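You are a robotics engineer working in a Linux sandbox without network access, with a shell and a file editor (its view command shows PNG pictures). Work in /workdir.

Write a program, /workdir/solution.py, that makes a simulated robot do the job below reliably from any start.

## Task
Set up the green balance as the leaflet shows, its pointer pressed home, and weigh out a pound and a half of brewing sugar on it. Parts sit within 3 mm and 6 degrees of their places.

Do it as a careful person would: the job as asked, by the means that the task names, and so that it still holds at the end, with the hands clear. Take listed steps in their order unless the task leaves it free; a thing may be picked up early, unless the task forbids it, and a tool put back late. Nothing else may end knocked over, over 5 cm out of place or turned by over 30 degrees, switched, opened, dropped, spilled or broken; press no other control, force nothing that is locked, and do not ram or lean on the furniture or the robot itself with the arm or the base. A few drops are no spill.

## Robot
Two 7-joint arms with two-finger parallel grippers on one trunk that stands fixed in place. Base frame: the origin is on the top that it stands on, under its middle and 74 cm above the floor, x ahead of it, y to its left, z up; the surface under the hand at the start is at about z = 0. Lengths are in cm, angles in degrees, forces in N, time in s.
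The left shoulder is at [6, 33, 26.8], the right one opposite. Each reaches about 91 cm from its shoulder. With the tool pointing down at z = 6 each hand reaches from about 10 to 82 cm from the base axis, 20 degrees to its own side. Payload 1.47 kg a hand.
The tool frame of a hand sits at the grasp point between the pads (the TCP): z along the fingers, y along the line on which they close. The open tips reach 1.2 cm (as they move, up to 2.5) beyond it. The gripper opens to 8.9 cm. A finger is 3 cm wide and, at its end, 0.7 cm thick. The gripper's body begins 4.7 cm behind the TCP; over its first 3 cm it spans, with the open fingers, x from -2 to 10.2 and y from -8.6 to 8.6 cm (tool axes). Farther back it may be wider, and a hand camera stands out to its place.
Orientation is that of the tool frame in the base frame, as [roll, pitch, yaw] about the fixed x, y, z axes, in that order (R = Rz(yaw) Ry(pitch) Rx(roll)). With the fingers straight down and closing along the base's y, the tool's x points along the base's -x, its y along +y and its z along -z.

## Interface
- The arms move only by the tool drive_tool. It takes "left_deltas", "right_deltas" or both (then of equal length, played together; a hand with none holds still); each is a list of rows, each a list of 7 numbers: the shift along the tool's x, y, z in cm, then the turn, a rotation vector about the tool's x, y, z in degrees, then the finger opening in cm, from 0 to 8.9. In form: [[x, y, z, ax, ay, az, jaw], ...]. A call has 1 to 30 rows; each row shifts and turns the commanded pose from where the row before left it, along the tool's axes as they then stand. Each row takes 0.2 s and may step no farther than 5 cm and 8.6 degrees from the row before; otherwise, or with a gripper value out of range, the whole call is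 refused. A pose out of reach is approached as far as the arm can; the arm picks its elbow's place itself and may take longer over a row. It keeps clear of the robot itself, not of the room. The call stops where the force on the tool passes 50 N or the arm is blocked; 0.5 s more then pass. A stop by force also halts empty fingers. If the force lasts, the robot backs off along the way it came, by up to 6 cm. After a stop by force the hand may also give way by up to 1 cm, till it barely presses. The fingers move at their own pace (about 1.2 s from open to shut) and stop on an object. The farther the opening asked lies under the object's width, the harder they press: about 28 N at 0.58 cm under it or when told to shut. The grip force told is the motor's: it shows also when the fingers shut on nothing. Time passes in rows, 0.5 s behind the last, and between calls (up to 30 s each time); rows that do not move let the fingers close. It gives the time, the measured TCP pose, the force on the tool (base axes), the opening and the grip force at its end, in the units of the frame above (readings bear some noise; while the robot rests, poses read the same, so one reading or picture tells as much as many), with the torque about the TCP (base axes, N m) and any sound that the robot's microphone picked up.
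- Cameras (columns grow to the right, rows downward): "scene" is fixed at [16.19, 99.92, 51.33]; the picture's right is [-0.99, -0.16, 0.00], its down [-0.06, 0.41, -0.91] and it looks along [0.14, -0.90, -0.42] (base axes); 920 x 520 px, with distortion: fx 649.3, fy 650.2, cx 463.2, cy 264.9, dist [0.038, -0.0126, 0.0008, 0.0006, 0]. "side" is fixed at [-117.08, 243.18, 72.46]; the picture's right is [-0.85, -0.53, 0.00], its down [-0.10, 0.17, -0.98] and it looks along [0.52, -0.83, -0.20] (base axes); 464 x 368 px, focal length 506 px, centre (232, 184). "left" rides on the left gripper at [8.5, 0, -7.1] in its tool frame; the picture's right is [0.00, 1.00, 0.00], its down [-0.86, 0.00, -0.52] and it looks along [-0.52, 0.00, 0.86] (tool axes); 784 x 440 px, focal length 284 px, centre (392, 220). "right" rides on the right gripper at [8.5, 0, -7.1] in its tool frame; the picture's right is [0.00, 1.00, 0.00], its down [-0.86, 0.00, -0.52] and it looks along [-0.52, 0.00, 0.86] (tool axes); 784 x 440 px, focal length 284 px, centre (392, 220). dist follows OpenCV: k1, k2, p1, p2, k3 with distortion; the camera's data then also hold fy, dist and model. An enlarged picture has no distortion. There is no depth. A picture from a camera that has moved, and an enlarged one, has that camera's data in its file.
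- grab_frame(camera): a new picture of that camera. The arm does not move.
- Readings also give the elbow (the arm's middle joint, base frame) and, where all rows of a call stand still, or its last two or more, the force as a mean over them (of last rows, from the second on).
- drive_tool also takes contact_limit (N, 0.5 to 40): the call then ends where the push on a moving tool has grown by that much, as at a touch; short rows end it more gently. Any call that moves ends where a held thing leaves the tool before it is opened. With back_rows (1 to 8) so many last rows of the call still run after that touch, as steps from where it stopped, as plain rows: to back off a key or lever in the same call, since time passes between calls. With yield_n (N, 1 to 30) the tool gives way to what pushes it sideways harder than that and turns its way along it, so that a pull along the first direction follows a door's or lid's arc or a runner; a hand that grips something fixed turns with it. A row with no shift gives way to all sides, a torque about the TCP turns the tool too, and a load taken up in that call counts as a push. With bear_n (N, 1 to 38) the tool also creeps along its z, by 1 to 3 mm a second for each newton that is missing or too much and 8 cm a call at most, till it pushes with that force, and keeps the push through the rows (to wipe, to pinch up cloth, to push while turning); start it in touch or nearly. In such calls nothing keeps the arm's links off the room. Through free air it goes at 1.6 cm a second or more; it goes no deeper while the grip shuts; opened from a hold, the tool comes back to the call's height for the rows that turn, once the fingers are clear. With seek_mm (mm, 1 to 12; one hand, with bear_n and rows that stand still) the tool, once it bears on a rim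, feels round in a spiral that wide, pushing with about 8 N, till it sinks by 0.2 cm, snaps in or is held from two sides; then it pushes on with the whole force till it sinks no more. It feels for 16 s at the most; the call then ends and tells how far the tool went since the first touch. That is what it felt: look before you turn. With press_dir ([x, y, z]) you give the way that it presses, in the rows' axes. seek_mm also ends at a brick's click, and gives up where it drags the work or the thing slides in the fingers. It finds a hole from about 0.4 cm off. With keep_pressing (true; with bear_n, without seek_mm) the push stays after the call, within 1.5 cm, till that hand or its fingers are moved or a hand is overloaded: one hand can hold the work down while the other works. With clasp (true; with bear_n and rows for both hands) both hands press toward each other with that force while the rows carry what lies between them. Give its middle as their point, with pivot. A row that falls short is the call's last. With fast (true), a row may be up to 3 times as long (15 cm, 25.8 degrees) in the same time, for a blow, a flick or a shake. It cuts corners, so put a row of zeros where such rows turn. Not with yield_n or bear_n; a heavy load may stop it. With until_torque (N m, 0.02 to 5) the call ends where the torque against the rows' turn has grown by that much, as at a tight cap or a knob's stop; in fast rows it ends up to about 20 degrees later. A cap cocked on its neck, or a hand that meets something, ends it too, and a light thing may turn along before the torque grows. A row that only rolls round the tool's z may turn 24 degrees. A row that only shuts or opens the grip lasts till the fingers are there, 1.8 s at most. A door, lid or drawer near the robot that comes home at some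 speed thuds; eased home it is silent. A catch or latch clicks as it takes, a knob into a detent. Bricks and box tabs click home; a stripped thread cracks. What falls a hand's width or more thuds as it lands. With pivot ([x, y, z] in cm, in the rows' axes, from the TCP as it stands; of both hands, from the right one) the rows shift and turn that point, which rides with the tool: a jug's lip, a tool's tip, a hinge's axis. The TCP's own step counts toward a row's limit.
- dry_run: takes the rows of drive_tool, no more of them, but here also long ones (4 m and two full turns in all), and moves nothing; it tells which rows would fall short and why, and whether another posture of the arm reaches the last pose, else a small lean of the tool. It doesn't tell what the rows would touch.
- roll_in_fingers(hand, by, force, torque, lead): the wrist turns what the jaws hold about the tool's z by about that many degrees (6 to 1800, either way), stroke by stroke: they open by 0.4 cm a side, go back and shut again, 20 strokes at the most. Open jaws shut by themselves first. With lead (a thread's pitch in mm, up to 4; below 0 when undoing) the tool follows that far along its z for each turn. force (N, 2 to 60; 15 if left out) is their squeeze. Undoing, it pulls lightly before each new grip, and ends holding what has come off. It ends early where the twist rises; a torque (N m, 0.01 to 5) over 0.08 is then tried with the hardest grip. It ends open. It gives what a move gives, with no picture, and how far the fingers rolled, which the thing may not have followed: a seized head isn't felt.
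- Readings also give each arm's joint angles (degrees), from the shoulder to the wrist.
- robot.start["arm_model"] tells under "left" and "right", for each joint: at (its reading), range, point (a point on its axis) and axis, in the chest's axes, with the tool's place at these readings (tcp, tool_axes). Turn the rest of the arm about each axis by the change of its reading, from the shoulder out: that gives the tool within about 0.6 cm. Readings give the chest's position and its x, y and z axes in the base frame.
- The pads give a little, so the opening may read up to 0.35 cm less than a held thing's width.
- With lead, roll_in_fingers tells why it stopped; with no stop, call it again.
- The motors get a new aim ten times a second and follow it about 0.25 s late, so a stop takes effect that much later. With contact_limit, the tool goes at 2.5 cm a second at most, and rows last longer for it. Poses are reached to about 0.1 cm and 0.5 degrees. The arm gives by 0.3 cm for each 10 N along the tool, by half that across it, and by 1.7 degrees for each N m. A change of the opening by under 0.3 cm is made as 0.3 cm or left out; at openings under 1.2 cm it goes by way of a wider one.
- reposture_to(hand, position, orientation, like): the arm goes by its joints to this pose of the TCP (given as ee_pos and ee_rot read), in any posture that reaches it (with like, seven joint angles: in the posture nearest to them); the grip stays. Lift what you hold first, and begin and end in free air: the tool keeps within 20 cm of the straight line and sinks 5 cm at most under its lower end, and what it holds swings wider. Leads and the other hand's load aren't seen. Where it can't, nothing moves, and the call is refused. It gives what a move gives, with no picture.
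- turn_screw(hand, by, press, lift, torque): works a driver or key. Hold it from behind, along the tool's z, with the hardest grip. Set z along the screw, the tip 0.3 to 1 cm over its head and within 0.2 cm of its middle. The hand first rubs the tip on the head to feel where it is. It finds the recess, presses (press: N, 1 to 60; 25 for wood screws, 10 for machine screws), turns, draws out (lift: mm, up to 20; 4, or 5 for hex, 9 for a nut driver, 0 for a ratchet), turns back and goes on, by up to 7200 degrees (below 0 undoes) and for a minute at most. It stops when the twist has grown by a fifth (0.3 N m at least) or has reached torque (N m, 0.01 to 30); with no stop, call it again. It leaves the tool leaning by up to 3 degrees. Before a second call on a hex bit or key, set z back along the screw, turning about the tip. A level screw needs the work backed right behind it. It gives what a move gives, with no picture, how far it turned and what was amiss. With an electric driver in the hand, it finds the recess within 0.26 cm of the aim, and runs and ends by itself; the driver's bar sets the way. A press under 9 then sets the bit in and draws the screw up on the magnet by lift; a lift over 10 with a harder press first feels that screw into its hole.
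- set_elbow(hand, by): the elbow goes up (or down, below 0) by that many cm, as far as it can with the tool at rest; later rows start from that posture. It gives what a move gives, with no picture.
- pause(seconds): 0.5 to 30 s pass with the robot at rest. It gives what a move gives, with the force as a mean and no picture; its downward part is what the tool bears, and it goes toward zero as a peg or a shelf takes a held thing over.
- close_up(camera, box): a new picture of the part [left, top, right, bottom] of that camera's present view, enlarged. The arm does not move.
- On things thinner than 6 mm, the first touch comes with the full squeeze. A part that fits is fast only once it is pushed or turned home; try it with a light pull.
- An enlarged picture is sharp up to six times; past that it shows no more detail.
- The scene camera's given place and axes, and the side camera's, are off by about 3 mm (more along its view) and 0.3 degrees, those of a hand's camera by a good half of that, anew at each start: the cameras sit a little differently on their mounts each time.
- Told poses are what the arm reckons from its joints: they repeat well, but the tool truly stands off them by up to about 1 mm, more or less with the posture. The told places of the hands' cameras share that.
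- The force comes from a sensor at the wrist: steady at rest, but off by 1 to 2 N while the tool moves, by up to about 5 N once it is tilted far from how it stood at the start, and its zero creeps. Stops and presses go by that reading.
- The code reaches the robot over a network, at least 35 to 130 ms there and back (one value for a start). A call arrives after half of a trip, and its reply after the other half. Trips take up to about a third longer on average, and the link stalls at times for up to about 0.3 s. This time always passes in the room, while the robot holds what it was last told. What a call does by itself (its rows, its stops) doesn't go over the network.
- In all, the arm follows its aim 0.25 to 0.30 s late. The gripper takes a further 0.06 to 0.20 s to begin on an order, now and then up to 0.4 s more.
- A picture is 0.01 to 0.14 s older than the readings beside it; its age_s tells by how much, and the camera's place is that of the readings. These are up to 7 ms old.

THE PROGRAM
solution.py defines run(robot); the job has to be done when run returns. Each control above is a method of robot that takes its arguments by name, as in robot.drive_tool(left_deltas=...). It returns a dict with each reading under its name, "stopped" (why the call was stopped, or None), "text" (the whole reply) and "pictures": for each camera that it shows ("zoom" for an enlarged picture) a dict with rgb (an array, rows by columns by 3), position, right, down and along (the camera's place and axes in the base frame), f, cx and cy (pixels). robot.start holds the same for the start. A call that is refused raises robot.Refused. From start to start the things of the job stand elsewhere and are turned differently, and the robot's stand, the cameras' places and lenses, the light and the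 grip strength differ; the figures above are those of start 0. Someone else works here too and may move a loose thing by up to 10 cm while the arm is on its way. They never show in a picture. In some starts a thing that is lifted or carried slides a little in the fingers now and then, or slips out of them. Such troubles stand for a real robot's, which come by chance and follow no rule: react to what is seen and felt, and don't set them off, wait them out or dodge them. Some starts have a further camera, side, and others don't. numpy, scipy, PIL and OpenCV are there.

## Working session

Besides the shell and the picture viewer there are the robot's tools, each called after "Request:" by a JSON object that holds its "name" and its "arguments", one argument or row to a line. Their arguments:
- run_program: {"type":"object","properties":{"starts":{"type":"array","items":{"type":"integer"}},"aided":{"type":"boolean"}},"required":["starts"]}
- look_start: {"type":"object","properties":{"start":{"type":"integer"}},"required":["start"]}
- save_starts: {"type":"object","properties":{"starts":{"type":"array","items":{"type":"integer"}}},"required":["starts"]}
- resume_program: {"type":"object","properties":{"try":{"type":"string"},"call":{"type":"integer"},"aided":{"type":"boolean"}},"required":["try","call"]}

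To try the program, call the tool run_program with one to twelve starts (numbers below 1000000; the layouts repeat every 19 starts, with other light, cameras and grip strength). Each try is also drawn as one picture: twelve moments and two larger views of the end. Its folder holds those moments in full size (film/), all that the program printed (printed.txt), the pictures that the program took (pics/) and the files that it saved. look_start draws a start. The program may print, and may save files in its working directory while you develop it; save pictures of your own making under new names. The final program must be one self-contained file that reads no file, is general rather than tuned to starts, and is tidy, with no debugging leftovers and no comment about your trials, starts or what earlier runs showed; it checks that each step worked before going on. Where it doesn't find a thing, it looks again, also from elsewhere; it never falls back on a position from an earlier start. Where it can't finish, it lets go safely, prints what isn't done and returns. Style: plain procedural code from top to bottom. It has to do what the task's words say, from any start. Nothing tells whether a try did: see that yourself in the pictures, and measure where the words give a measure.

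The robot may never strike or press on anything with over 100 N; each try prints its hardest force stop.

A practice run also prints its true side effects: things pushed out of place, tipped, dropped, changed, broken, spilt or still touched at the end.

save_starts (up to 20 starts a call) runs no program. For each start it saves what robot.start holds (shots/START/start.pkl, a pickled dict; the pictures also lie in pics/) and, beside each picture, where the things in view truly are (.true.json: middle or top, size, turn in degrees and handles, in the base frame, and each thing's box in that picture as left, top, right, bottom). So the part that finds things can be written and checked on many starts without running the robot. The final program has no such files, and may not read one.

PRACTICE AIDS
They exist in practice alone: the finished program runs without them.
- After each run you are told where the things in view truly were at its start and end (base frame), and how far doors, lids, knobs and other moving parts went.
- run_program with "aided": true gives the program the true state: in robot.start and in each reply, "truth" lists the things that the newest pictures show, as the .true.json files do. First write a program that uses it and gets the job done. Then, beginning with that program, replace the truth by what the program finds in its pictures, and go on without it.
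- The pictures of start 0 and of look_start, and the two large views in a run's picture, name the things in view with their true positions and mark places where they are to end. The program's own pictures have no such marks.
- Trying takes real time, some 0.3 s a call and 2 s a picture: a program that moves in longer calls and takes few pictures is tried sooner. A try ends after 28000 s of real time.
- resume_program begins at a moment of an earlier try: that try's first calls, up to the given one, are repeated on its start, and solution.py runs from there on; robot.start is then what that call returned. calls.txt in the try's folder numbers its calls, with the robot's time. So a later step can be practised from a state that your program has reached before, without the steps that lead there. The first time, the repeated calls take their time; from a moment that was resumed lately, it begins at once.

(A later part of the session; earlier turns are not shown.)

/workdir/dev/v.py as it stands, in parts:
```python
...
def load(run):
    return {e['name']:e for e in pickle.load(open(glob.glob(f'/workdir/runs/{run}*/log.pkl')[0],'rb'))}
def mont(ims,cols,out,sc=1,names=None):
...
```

View /workdir/pics/a.png

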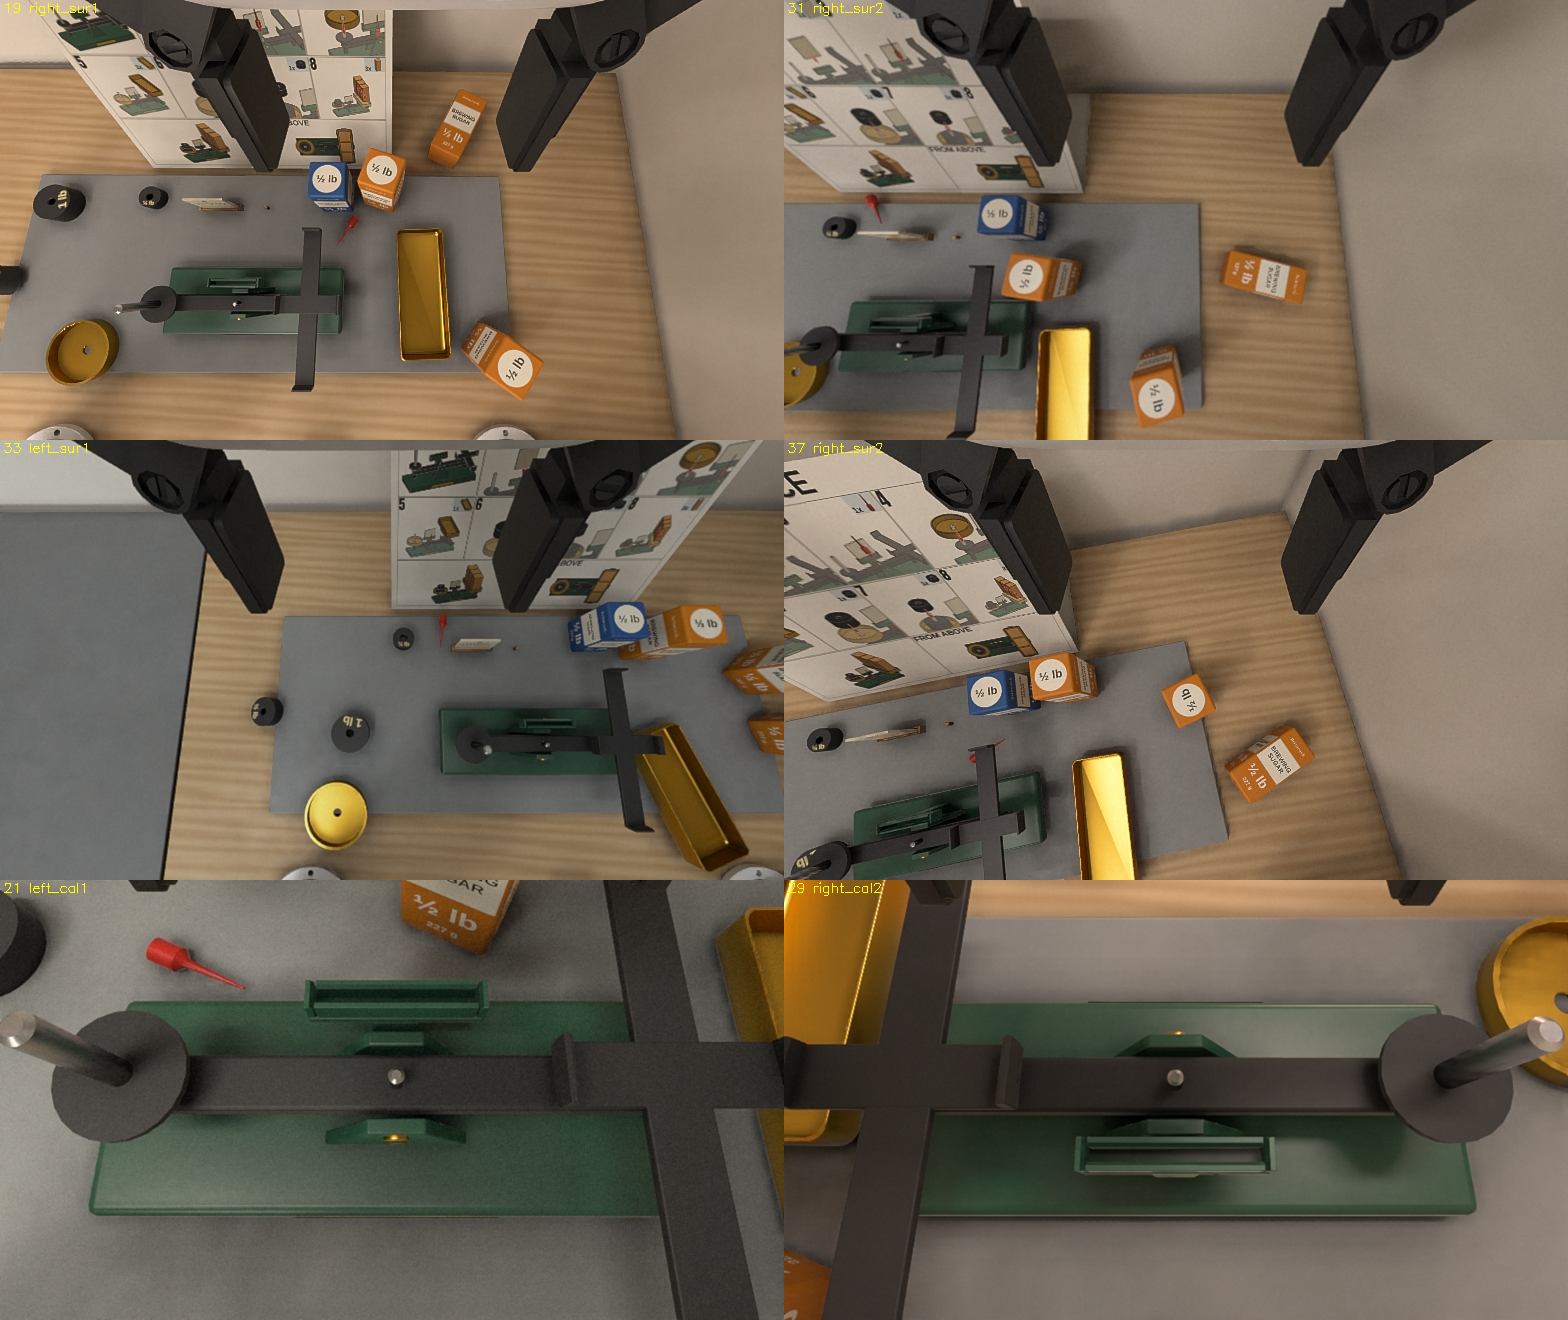

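```bash
cd /workdir && ls -la . dev runs && cat solution.py && nproc && free -g
```

```text
.:
total 40
drwxr-xr-x  7 agent agent 4096 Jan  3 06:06 .
drwxr-xr-x 22 root  root  4096 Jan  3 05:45 ..
drwxr-xr-x  2 agent agent 4096 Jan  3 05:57 dev
drwxr-xr-x  2 agent agent 4096 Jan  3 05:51 pics
drwxr-xr-x 23 agent agent 4096 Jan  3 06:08 runs
drwxr-xr-x 21 agent agent 4096 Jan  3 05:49 shots
-rw-r--r--  1 agent agent 5915 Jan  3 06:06 solution.py
drwxr-xr-x  3 agent agent 4096 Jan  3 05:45 start0

dev:
total 32
drwxr-xr-x 2 agent agent 4096 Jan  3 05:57 .
drwxr-xr-x 7 agent agent 4096 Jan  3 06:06 ..
-rw-r--r-- 1 agent agent 2501 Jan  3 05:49 lib0.py
-rw-r--r-- 1 agent agent 4475 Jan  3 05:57 lib1.py
-rw-r--r-- 1 agent agent  653 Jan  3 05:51 mont.py
-rw-r--r-- 1 agent agent 2484 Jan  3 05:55 tri.py
-rw-r--r-- 1 agent agent  798 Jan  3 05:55 v.py

runs:
total 92
drwxr-xr-x 23 agent agent 4096 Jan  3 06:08 .
drwxr-xr-x  7 agent agent 4096 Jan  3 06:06 ..
drwxr-xr-x  4 agent agent 4096 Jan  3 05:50 002_start11
drwxr-xr-x  4 agent agent 4096 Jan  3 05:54 003_start11
drwxr-xr-x  4 agent agent 4096 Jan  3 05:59 004_start11
drwxr-xr-x  4 agent agent 4096 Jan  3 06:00 005_start30
drwxr-xr-x  4 agent agent 4096 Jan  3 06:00 005_start49
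drwxr-xr-x  4 agent agent 4096 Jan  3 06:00 005_start68
drwxr-xr-x  4 agent agent 4096 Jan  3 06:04 006_start11
drwxr-xr-x  4 agent agent 4096 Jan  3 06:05 006_start30
drwxr-xr-x  4 agent agent 4096 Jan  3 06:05 006_start49
drwxr-xr-x  4 agent agent 4096 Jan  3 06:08 007_start19
drwxr-xr-x  4 agent agent 4096 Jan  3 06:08 007_start21
drwxr-xr-x  4 agent agent 4096 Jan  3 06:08 007_start22
drwxr-xr-x  4 agent agent 4096 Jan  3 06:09 007_start24
drwxr-xr-x  4 agent agent 4096 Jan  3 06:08 007_start26
drwxr-xr-x  4 agent agent 4096 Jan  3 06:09 007_start29
drwxr-xr-x  4 agent agent 4096 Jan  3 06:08 007_start31
drwxr-xr-x  4 agent agent 4096 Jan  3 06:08 007_start33
drwxr-xr-x  4 agent agent 4096 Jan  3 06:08 007_start34
drwxr-xr-x  4 agent agent 4096 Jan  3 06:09 007_start35
drwxr-xr-x  4 agent agent 4096 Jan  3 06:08 007_start36
drwxr-xr-x  4 agent agent 4096 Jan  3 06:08 007_start37
import numpy as np, cv2, pickle
from types import SimpleNamespace
from scipy.spatial.transform import Rotation
np.set_printoptions(precision=2,suppress=True,linewidth=160)
X, Y, Z = np.eye(3)
DOWN = np.diag([-1.0, 1.0, -1.0])
SHOULDER = {"left": np.array([6.0, 33.0, 26.8]), "right": np.array([6.0, -33.0, 26.8])}
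CAMERA_PLACE = np.array([8.5, 0.0, -7.1])
CAMERA_AXES = np.array([[0, 1, 0], [-0.8556, 0, -0.5176], [-0.5176, 0, 0.8556]]).T
def turn(vector): return Rotation.from_rotvec(vector, degrees=True).as_matrix()
def turn_of(matrix): return Rotation.from_matrix(matrix).as_rotvec(degrees=True)
def frame(place=(0,0,0), axes=np.eye(3)):
    T=np.eye(4);T[:3,:3]=axes;T[:3,3]=place;return T
def shifted(T,d): return frame(T[:3,3]+d,T[:3,:3])
inv=np.linalg.inv
def wrap(a): return (a+180)%360-180
def tip(w): return np.sqrt(5.5**2-(w/2-.9)**2)-2.98
def tool(s,h): return frame(s.reading[h+'_ee_pos'],Rotation.from_euler('xyz',s.reading[h+'_ee_rot'],degrees=True).as_matrix())
def lean_yaw(R):
    back=-R[:,2];ax=np.cross(Z,back);n=np.linalg.norm(ax)
    lean=ax/max(n,1e-9)*np.degrees(np.arctan2(n,back[2]))
    F=turn(-lean)@R@DOWN
    return lean,np.degrees(np.arctan2(F[1,0],F[0,0]))
def polar(h,p):
    d=p-SHOULDER[h];return np.array([np.hypot(d[0],d[1]),np.degrees(np.arctan2(d[1],d[0])),p[2]])
def line(A,B,step=3,ang=7):
    rv=turn_of(A[:3,:3].T@B[:3,:3]);d=B[:3,3]-A[:3,3]
    n=max(1,int(np.ceil(max(np.linalg.norm(d)/step,np.linalg.norm(rv)/ang))))
    return [frame(A[:3,3]+d*t,A[:3,:3]@turn(rv*t)) for t in np.arange(1,n+1)/n]
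def arc(h,A,B):
    pa,pb=polar(h,A[:3,3]),polar(h,B[:3,3]);(la,ya),(lb,yb)=lean_yaw(A[:3,:3]),lean_yaw(B[:3,:3])
    ya=pa[1]+(ya-pa[1])%360;yb=pb[1]+(yb-pb[1])%360
    n=max(1,int(np.ceil(max(np.linalg.norm(B[:3,3]-A[:3,3])/3,(abs(yb-ya)+np.linalg.norm(lb-la))/7.5))))
    out=[]
    for t in np.arange(1,n+1)/n:
        r,az,z=pa+(pb-pa)*t
        out.append(frame([SHOULDER[h][0]+r*np.cos(np.radians(az)),SHOULDER[h][1]+r*np.sin(np.radians(az)),z],turn(la+(lb-la)*t)@turn(Z*(ya+(yb-ya)*t))@DOWN))
    return out
def rows_of(A,path,jaw):
    rows=[]
    for B in path:
        D=inv(A)@B;rows.append([*map(float,D[:3,3]),*map(float,turn_of(D[:3,:3])),float(jaw)]);A=B
    return rows
def send(s,h,rows,**kw):
    for i in range(0,len(rows),30):
        s.reading=s.robot.drive_tool(**{h+'_deltas':rows[i:i+30]},**kw)
        if s.reading['stopped']: break
    r=s.reading
    extra={k:v for k,v in r.items() if not k.startswith(('left','right','chest')) and k not in('text','pictures','time','stopped','truth')}
    if r["stopped"] or extra or kw: print(r["time"],h,r[h+'_ee_pos'],r[h+'_ee_rot'],'F',r[h+'_force'],'w',r[h+'_width'],r[h+'_gripper_force'],(r["stopped"] or "")[:70],r.get("heard",""))
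    return r['stopped']
def move(s,h,T,step=3,**kw):
    A=tool(s,h);return send(s,h,rows_of(A,line(A,T,step),s.jaw[h]),**kw)
def travel(s,h,T,z=22):
    A=tool(s,h);A2=shifted(A,Z*max(0,z-A[2,3]));B2=shifted(T,Z*max(0,z-T[2,3]))
    return send(s,h,rows_of(A,line(A,A2)+arc(h,A2,B2)+line(B2,T),s.jaw[h]))
def jaws(s,h,w):
    s.jaw[h]=w;return send(s,h,[[0,0,0,0,0,0,w]]*3)
def project(pic,P):
    d=np.asarray(P,float)-pic['position'];z=d@pic['along']
    return np.stack([pic['cx']+pic['f']*(d@pic['right'])/z,pic['cy']+pic['f']*(d@pic['down'])/z],-1)
LOG=[]
def snap(s,h,name,P=None,w=None,hh=None):
    if P is None: r=s.robot.grab_frame(camera=h);pic=r['pictures'][h]
    else:
        T=tool(s,h)@frame(CAMERA_PLACE,CAMERA_AXES);d=(inv(T)@np.r_[P,1])[:3];u,v=392+283.6*d[0]/d[2],220+283.6*d[1]/d[2]
        hh=hh or w*440/784;u=np.clip(u,w/2,784-w/2);v=np.clip(v,hh/2,440-hh/2)
        r=s.robot.close_up(camera=h,box=[int(u-w/2),int(v-hh/2),int(u+w/2),int(v+hh/2)]);pic=r['pictures']['zoom']
    LOG.append(dict(name=name,h=h,pic=pic,read={k:v for k,v in s.reading.items() if k!='pictures'},truth=r.get('truth')))
    pickle.dump(LOG,open('log.pkl','wb'))
    return r
def tr(r,name): print('   TRUTH',[(t['centre'],t.get('yaw'),t.get('tilt'),t.get('foot_top_z'),t.get('now')) for t in r.get('truth',[]) if name in t['name']])
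def begin(robot): return SimpleNamespace(robot=robot,reading=robot.start,jaw={h:min(8.9,robot.start[h+'_width']) for h in SHOULDER})
def ori(yaw,pitch=0): return turn(Z*yaw)@turn(-Y*pitch)@DOWN
def eye_pose(eye,target):
    a=np.array(target,float)-eye;a/=np.linalg.norm(a);rt=np.cross(Z,a);rt/=np.linalg.norm(rt)
    T=frame(eye,np.c_[rt,np.cross(a,rt),a])@inv(frame(CAMERA_PLACE,Rotation.from_matrix(CAMERA_AXES).as_matrix()));return T
def above(h,eye,pitch=-20,yaw=None):
    sg=1 if h=='left' else -1
    if yaw is None: yaw=sg*max(0,sg*polar(h,np.array(eye))[1]+15)
    R=ori(yaw,pitch);return frame(np.array(eye)-R@CAMERA_PLACE,R)
def arc(h,A,B):
    sg=1 if h=='left' else -1
    pa,pb=polar(h,A[:3,3]),polar(h,B[:3,3]);(la,ya),(lb,yb)=lean_yaw(A[:3,:3]),lean_yaw(B[:3,:3])
    ya=pa[1]+sg*165+wrap(ya-pa[1]-sg*165);yb=pb[1]+sg*165+wrap(yb-pb[1]-sg*165)
    n=max(1,int(np.ceil(max(np.linalg.norm(B[:3,3]-A[:3,3])/4,(abs(yb-ya)+np.linalg.norm(lb-la))/8))))
    out=[]
    for t in np.arange(1,n+1)/n:
        r,az,z=pa+(pb-pa)*t
        out.append(frame([SHOULDER[h][0]+r*np.cos(np.radians(az)),SHOULDER[h][1]+r*np.sin(np.radians(az)),z],turn(la+(lb-la)*t)@turn(Z*(ya+(yb-ya)*t))@DOWN))
    return out
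def run(robot):
    s=begin(robot);L,R='left','right'
    B=np.array([t for t in robot.start['truth'] if t['name']=='balance beam'][0]['centre'])*[1,1,0]
    for h,sg in((L,1),(R,-1)): travel(s,h,above(h,[36,26*sg,48]))
    for h,sg in((L,1),(R,-1)): snap(s,h,h+'_first')
    for h,sg in((L,1),(R,-1)):
        for k,(yaw,z) in enumerate([(0,42),(0,28),(180,28),(180,42)]):
            travel(s,h,above(h,B+[-4*np.cos(np.radians(yaw)),0,z],-10,yaw*sg));snap(s,h,f'{h}_cal{k}',B+[0,0,3],283.6*34/(z-5))
        for k,y in enumerate((6,21,36)):
            travel(s,h,above(h,B+[(11,4,9)[k],y*sg,48]));snap(s,h,f'{h}_sur{k}')
2
               total        used        free      shared  buff/cache   available
Mem:               3           0           3           0           0           3
Swap:              0           0           0
```

```bash
cd /workdir && cat dev/v.py && cat dev/mont.py && cat runs/006_start30/solution.py | tail -150 && ls shots/0 shots/0/pics && cat shots/0/pics/*scene.true.json | head -80
```

```text
import pickle,cv2,numpy as np,glob
def load(run):
    return {e['name']:e for e in pickle.load(open(glob.glob(f'/workdir/runs/{run}*/log.pkl')[0],'rb'))}
def mont(ims,cols,out,sc=1,names=None):
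    ims=[cv2.resize(np.ascontiguousarray(i),None,fx=sc,fy=sc,interpolation=cv2.INTER_AREA if sc<1 else cv2.INTER_CUBIC) for i in ims]
    ims=[np.dstack([i]*3) if i.ndim==2 else i for i in ims]
    H=max(i.shape[0] for i in ims);W=max(i.shape[1] for i in ims)
    M=np.zeros((-(-len(ims)//cols)*H,cols*W,3),np.uint8)
    for k,i in enumerate(ims):
        if names: cv2.putText(i,str(names[k]),(3,12),0,.45,(255,255,0),1)
        M[k//cols*H:k//cols*H+i.shape[0],k%cols*W:k%cols*W+i.shape[1]]=i
    cv2.imwrite('/workdir/pics/'+out,M[...,::-1])
def gam(i,g=.7): return (255*(i/255.)**g).astype(np.uint8)
import sys,cv2,numpy as np
out=sys.argv[1]; cols=int(sys.argv[2]); rot=sys.argv[3]=='r'; sc=float(sys.argv[4]); fs=sys.argv[5:]
ims=[cv2.imread(f) for f in fs]
if rot: ims=[i[::-1,::-1].copy() for i in ims]
ims=[cv2.resize(i,None,fx=sc,fy=sc,interpolation=cv2.INTER_AREA if sc<1 else cv2.INTER_CUBIC) for i in ims]
H=max(i.shape[0] for i in ims);W=max(i.shape[1] for i in ims)
rows=-(-len(ims)//cols)
M=np.zeros((rows*H,cols*W,3),np.uint8)
for k,i in enumerate(ims):
    cv2.putText(i,'/'.join(fs[k].split('/')[-3:]).replace('/pics',''),(3,12),0,.42,(0,255,255),1)
    M[k//cols*H:k//cols*H+i.shape[0],k%cols*W:k%cols*W+i.shape[1]]=i
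cv2.imwrite(out,M)
import numpy as np, cv2, pickle
from types import SimpleNamespace
from scipy.spatial.transform import Rotation
np.set_printoptions(precision=2,suppress=True,linewidth=160)
X, Y, Z = np.eye(3)
DOWN = np.diag([-1.0, 1.0, -1.0])
SHOULDER = {"left": np.array([6.0, 33.0, 26.8]), "right": np.array([6.0, -33.0, 26.8])}
CAMERA_PLACE = np.array([8.5, 0.0, -7.1])
CAMERA_AXES = np.array([[0, 1, 0], [-0.8556, 0, -0.5176], [-0.5176, 0, 0.8556]]).T
def turn(vector): return Rotation.from_rotvec(vector, degrees=True).as_matrix()
def turn_of(matrix): return Rotation.from_matrix(matrix).as_rotvec(degrees=True)
def frame(place=(0,0,0), axes=np.eye(3)):
    T=np.eye(4);T[:3,:3]=axes;T[:3,3]=place;return T
def shifted(T,d): return frame(T[:3,3]+d,T[:3,:3])
inv=np.linalg.inv
def wrap(a): return (a+180)%360-180
def tip(w): return np.sqrt(5.5**2-(w/2-.9)**2)-2.98
def tool(s,h): return frame(s.reading[h+'_ee_pos'],Rotation.from_euler('xyz',s.reading[h+'_ee_rot'],degrees=True).as_matrix())
def lean_yaw(R):
    back=-R[:,2];ax=np.cross(Z,back);n=np.linalg.norm(ax)
    lean=ax/max(n,1e-9)*np.degrees(np.arctan2(n,back[2]))
    F=turn(-lean)@R@DOWN
    return lean,np.degrees(np.arctan2(F[1,0],F[0,0]))
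def polar(h,p):
    d=p-SHOULDER[h];return np.array([np.hypot(d[0],d[1]),np.degrees(np.arctan2(d[1],d[0])),p[2]])
def line(A,B,step=3,ang=7):
    rv=turn_of(A[:3,:3].T@B[:3,:3]);d=B[:3,3]-A[:3,3]
    n=max(1,int(np.ceil(max(np.linalg.norm(d)/step,np.linalg.norm(rv)/ang))))
    return [frame(A[:3,3]+d*t,A[:3,:3]@turn(rv*t)) for t in np.arange(1,n+1)/n]
def arc(h,A,B):
    pa,pb=polar(h,A[:3,3]),polar(h,B[:3,3]);(la,ya),(lb,yb)=lean_yaw(A[:3,:3]),lean_yaw(B[:3,:3])
    ya=pa[1]+(ya-pa[1])%360;yb=pb[1]+(yb-pb[1])%360
    n=max(1,int(np.ceil(max(np.linalg.norm(B[:3,3]-A[:3,3])/3,(abs(yb-ya)+np.linalg.norm(lb-la))/7.5))))
    out=[]
    for t in np.arange(1,n+1)/n:
        r,az,z=pa+(pb-pa)*t
        out.append(frame([SHOULDER[h][0]+r*np.cos(np.radians(az)),SHOULDER[h][1]+r*np.sin(np.radians(az)),z],turn(la+(lb-la)*t)@turn(Z*(ya+(yb-ya)*t))@DOWN))
    return out
def rows_of(A,path,jaw):
    rows=[]
    for B in path:
        D=inv(A)@B;rows.append([*map(float,D[:3,3]),*map(float,turn_of(D[:3,:3])),float(jaw)]);A=B
    return rows
def send(s,h,rows,**kw):
    for i in range(0,len(rows),30):
        s.reading=s.robot.drive_tool(**{h+'_deltas':rows[i:i+30]},**kw)
        if s.reading['stopped']: break
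    r=s.reading
    extra={k:v for k,v in r.items() if not k.startswith(('left','right','chest')) and k not in('text','pictures','time','stopped','truth')}
    if r["stopped"] or extra or kw: print(r["time"],h,r[h+'_ee_pos'],r[h+'_ee_rot'],'F',r[h+'_force'],'w',r[h+'_width'],r[h+'_gripper_force'],(r["stopped"] or "")[:70],r.get("heard",""))
    return r['stopped']
def move(s,h,T,step=3,**kw):
    A=tool(s,h);return send(s,h,rows_of(A,line(A,T,step),s.jaw[h]),**kw)
def travel(s,h,T,z=22):
    A=tool(s,h);A2=shifted(A,Z*max(0,z-A[2,3]));B2=shifted(T,Z*max(0,z-T[2,3]))
    return send(s,h,rows_of(A,line(A,A2)+arc(h,A2,B2)+line(B2,T),s.jaw[h]))
def jaws(s,h,w):
    s.jaw[h]=w;return send(s,h,[[0,0,0,0,0,0,w]]*3)
def project(pic,P):
    d=np.asarray(P,float)-pic['position'];z=d@pic['along']
    return np.stack([pic['cx']+pic['f']*(d@pic['right'])/z,pic['cy']+pic['f']*(d@pic['down'])/z],-1)
LOG=[]
def snap(s,h,name,P=None,w=None,hh=None):
    if P is None: r=s.robot.grab_frame(camera=h);pic=r['pictures'][h]
    else:
        T=tool(s,h)@frame(CAMERA_PLACE,CAMERA_AXES);d=(inv(T)@np.r_[P,1])[:3];u,v=392+283.6*d[0]/d[2],220+283.6*d[1]/d[2]
        hh=hh or w*440/784;u=np.clip(u,w/2,784-w/2);v=np.clip(v,hh/2,440-hh/2)
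        r=s.robot.close_up(camera=h,box=[int(u-w/2),int(v-hh/2),int(u+w/2),int(v+hh/2)]);pic=r['pictures']['zoom']
    LOG.append(dict(name=name,h=h,pic=pic,read={k:v for k,v in s.reading.items() if k!='pictures'},truth=r.get('truth')))
    pickle.dump(LOG,open('log.pkl','wb'))
    return r
def tr(r,name): print('   TRUTH',[(t['centre'],t.get('yaw'),t.get('tilt'),t.get('foot_top_z'),t.get('now')) for t in r.get('truth',[]) if name in t['name']])
def begin(robot): return SimpleNamespace(robot=robot,reading=robot.start,jaw={h:min(8.9,robot.start[h+'_width']) for h in SHOULDER})
def ori(yaw,pitch=0): return turn(Z*yaw)@turn(-Y*pitch)@DOWN
def eye_pose(eye,target):
    a=np.array(target,float)-eye;a/=np.linalg.norm(a);rt=np.cross(Z,a);rt/=np.linalg.norm(rt)
    T=frame(eye,np.c_[rt,np.cross(a,rt),a])@inv(frame(CAMERA_PLACE,Rotation.from_matrix(CAMERA_AXES).as_matrix()));return T
import builtins
_f=open('log.txt','w')
def print(*a): builtins.print(*a,file=_f,flush=True)
def get(r,name,near):
    c=[t for t in r['truth'] if name in t['name']]
    return min(c,key=lambda t:np.linalg.norm(np.array(t['centre'])-near)) if c else None
def pp(s,h,name,c,G,wopen,wshut,goal,dyaw,above,z,wrel):
    print('==',name)
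    c=np.array(c,float);s.jaw[h]=wopen
    travel(s,h,shifted(G,Z*6),z=max(z,22));r=snap(s,h,name+'_hover');t=get(r,name,c)
    if t is None or np.linalg.norm(np.array(t['centre'])-c)>.3: print('MOVED',t);return
    move(s,h,G);jaws(s,h,wshut);print('grip',s.reading[h+'_width'],s.reading[h+'_gripper_force'],get(s.reading,name,c)['centre'])
    H=inv(tool(s,h))@frame(c)
    move(s,h,shifted(G,Z*3),step=1);print('weight',s.reading[h+'_force'],s.reading[h+'_ft_torque'])
    T=frame(np.array(goal)+Z*above,turn(Z*dyaw))@inv(H)
    travel(s,h,T,z=z);r=snap(s,h,name+'_over');e=(tool(s,h)@H)[:3,3];t=get(r,name,e)
    if t is None: r=s.robot.grab_frame(camera='scene');t=get(r,name,e)
    print('inhand err',t and (np.array(t['centre'])-e,t['yaw'],t['tilt']),s.reading[h+'_width'])
    if t is None or np.linalg.norm(np.array(t['centre'])-e)>3: print('LOST',t);return
    move(s,h,shifted(T,-Z*(above+1)),step=.4,contact_limit=6);print(get(s.reading,name,goal))
    jaws(s,h,wrel);move(s,h,shifted(tool(s,h),Z*7),step=1.5);print(get(s.reading,name,goal))
def run(robot):
    s=begin(robot);B=np.array([30.5,5,0]);L,R='left','right'
    travel(s,R,frame([35,-30,30],ori(-30)))
    pp(s,L,'plate',[45.5,12.5,3.8],frame([45.5,12.5,6.7-3+tip(.4)],ori(90)),3,0,B+[2.8,0,8.2+2.9],0,2,17,2)
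    pp(s,L,'dish',[24,30.1,1.8],frame([28.43,30.1,2.6-1.1+tip(.5)],ori(90)),2.5,0,B+[0,10,9.85],90,6.5,19,2)
    pp(s,L,'one-pound',[39,27.5,2.1],frame([39,27.5,3.4-1.7+tip(5.8)],ori(30)),7.5,0,B+[0,10,8.6+1.25],0,6.5,19,6.4)
    pp(s,L,'half-pound weight',[35.3,43.1,1.9],frame([35.3,43.1,2.9-1.6+tip(4.6)],ori(60)),6.5,0,B+[0,10,11.1+1],0,4,19,5.6)
    travel(s,L,frame([35,40,30],ori(60)))
    pp(s,R,'brass pan',[30.5,-16.5,2.4],frame([34,-16.5,3.9-1.6+tip(7.4)],ori(0)),8.9,0,B+[0,-10,9.7+1.5],0,3,19,8.4)
    pp(s,R,'brewing',[27.4,-25.4,6.8],frame([27.4,-25.4,12.7-3.5+tip(5.3)],ori(-75)),7.5,0,B+[6,-10,9.9+5.9],75,4,26,6.5)
    pp(s,R,'brewing',[47.5,-16.5,6.8],frame([47.5,-16.5,12.7-3.5+tip(5.3)],ori(0)),7.5,5.0,B+[0,-10,9.9+5.9],0,13,35,6.5)
    pp(s,R,'brewing',[50.7,-29.4,6.8],frame([50.7,-29.4,12.7-3.5+tip(5.3)],ori(-46)),7.5,5.0,B+[-6,-10,9.9+5.9],46,13,35,6.5)
    travel(s,R,frame([35,-30,30],ori(-30)),z=30);robot.pause(seconds=5)
shots/0:
pics
start.pkl

shots/0/pics:
000_left.json
000_left.png
000_left.true.json
000_right.json
000_right.png
000_right.true.json
000_scene.json
000_scene.png
000_scene.true.json
000_side.json
000_side.png
000_side.true.json
{"time_s": 0.0, "things": [{"name": "scale plate", "centre": [45.5, 12.5, 3.8], "size": [6.0, 0.4, 5.8], "yaw": -90.0, "tilt": 0, "foot_top_z": [0.9, 6.7], "box": [359, 276, 374, 320]}, {"name": "round weight dish", "centre": [22.9, 30.8, 1.8], "size": [9.2, 9.2, 1.7], "yaw": 178.0, "tilt": 0, "foot_top_z": [0.9, 2.6], "box": [462, 366, 534, 421]}, {"name": "long brass pan", "centre": [31.9, -20.8, 2.4], "size": [7.4, 19.4, 3.0], "yaw": 92.0, "tilt": 0, "foot_top_z": [0.9, 3.9], "box": [431, 221, 529, 250]}, {"name": "one-pound weight", "centre": [45.9, 39.0, 2.1], "size": [5.8, 5.8, 2.5], "yaw": 12.0, "tilt": 0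, "foot_top_z": [0.9, 3.4], "box": [276, 390, 327, 437]}, {"name": "half-pound weight", "centre": [33.4, 45.4, 1.8], "size": [4.6, 4.6, 2.0], "yaw": 142.0, "tilt": 23, "foot_top_z": [-0.4, 4.0], "box": [366, 438, 411, 485]}, {"name": "half-pound brewing sugar pack", "centre": [59.2, -27.3, 2.7], "size": [5.3, 5.3, 11.8], "yaw": -27.0, "tilt": 90, "foot_top_z": [0.0, 5.3], "box": [342, 198, 375, 236]}, {"name": "half-pound brewing sugar pack", "centre": [23.8, -30.4, 6.8], "size": [5.3, 5.3, 11.8], "yaw": -35.0, "tilt": 0, "foot_top_z": [0.9, 12.7], "box": [507, 169, 542, 231]}, {"name": "half-pound brewing sugar pack", "centre": [48.0, -14.7, 6.8], "size": [5.3, 5.3, 11.8], "yaw": -109.0, "tilt": 0, "foot_top_z": [0.9, 12.7], "box": [374, 187, 413, 253]}, {"name": "red pointer", "centre": [41.5, -8.5, 1.6], "size": [1.4, 1.4, 5.6], "yaw": -121.0, "tilt": 89, "foot_top_z": [0.6, 2.6], "box": [408, 253, 432, 265]}, {"name": "pan cradle", "centre": [30.5, -5.0, 8.5], "moves": "turns", "axis": [-1.0, 0.0, 0.0], "pivot": [30.5, -5.0, 6.7], "now": -0.0, "shut_open": [-5.0, 5.0], "box": [418, 220, 536, 247]}, {"name": "weight spike", "centre": [30.5, 15.0, 8.8], "moves": "turns", "axis": [-1.0, 0.0, 0.0], "pivot": [30.5, 15.0, 6.7], "now": -0.0, "shut_open": [-5.0, 5.0], "box": [442, 248, 475, 314]}, {"name": "half-pound granulated sugar pack", "centre": [47.5, -7.0, 5.7], "size": [5.3, 5.3, 9.6], "yaw": -90.0, "tilt": 0, "foot_top_z": [0.9, 10.5], "box": [368, 213, 404, 271]}, {"name": "balance beam", "centre": [30.5, 5.0, 6.7], "moves": "turns", "axis": [-1.0, 0.0, 0.0], "pivot": [30.5, 5.0, 6.7], "now": 0.0, "shut_open": [-4.0, 4.0], "box": [450, 242, 484, 304]}, {"name": "kitchen balance", "centre": [30.5, 5.0, 5.3], "size": [27.0, 10.0, 8.7], "yaw": -90.0, "tilt": 0, "foot_top_z":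 [0.9, 9.6], "box": [422, 244, 506, 343]}, {"name": "quarter-pound weight", "centre": [47.0, 24.0, 1.8], "size": [3.6, 3.6, 1.7], "yaw": -90.0, "tilt": 0, "foot_top_z": [0.9, 2.6], "box": [322, 338, 348, 362]}, {"name": "grey work board", "centre": [35.5, 5.0, 1.1], "size": [80.0, 32.0, 2.1], "yaw": -90.0, "tilt": 0, "foot_top_z": [0.0, 2.1], "box": [239, 215, 545, 484]}]}
```

View /workdir/start0/pics/000_scene.png

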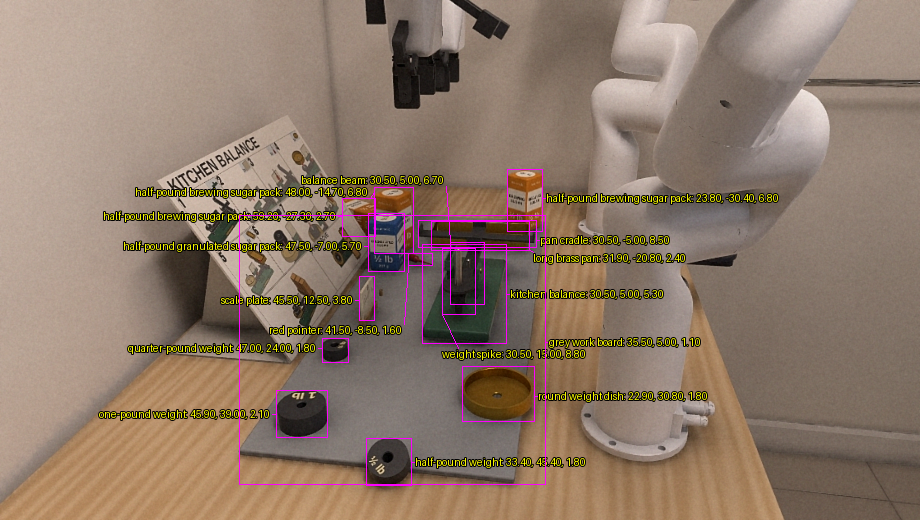

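```bash
cd /workdir && python -c "
import sys;sys.path.insert(0,'dev')
from v import *
d=load('007_start19')
n=['left_first','right_first','left_sur1','right_sur1','left_cal0','left_cal1']
mont([d[k]['pic']['rgb'] for k in n],2,'m1.png',1,n)
"; python -c "import cv2,scipy,numpy,sys;print(cv2.__version__,scipy.__version__,numpy.__version__,sys.version)"; python -c "import torch" ; python -c "import sklearn"; python -c "import mujoco"; pip list 2>/dev/null
```

```text
4.12.0 1.16.1 2.3.5 3.13.15 (main, Aug  5 2026, 12:25:43) [GCC 15.3.0]Traceback (most recent call last):
  File "<string>", line 1, in <module>
    import torch
ModuleNotFoundError: No module named 'torch'
Traceback (most recent call last):
  File "<string>", line 1, in <module>
    import sklearn
ModuleNotFoundError: No module named 'sklearn'
```

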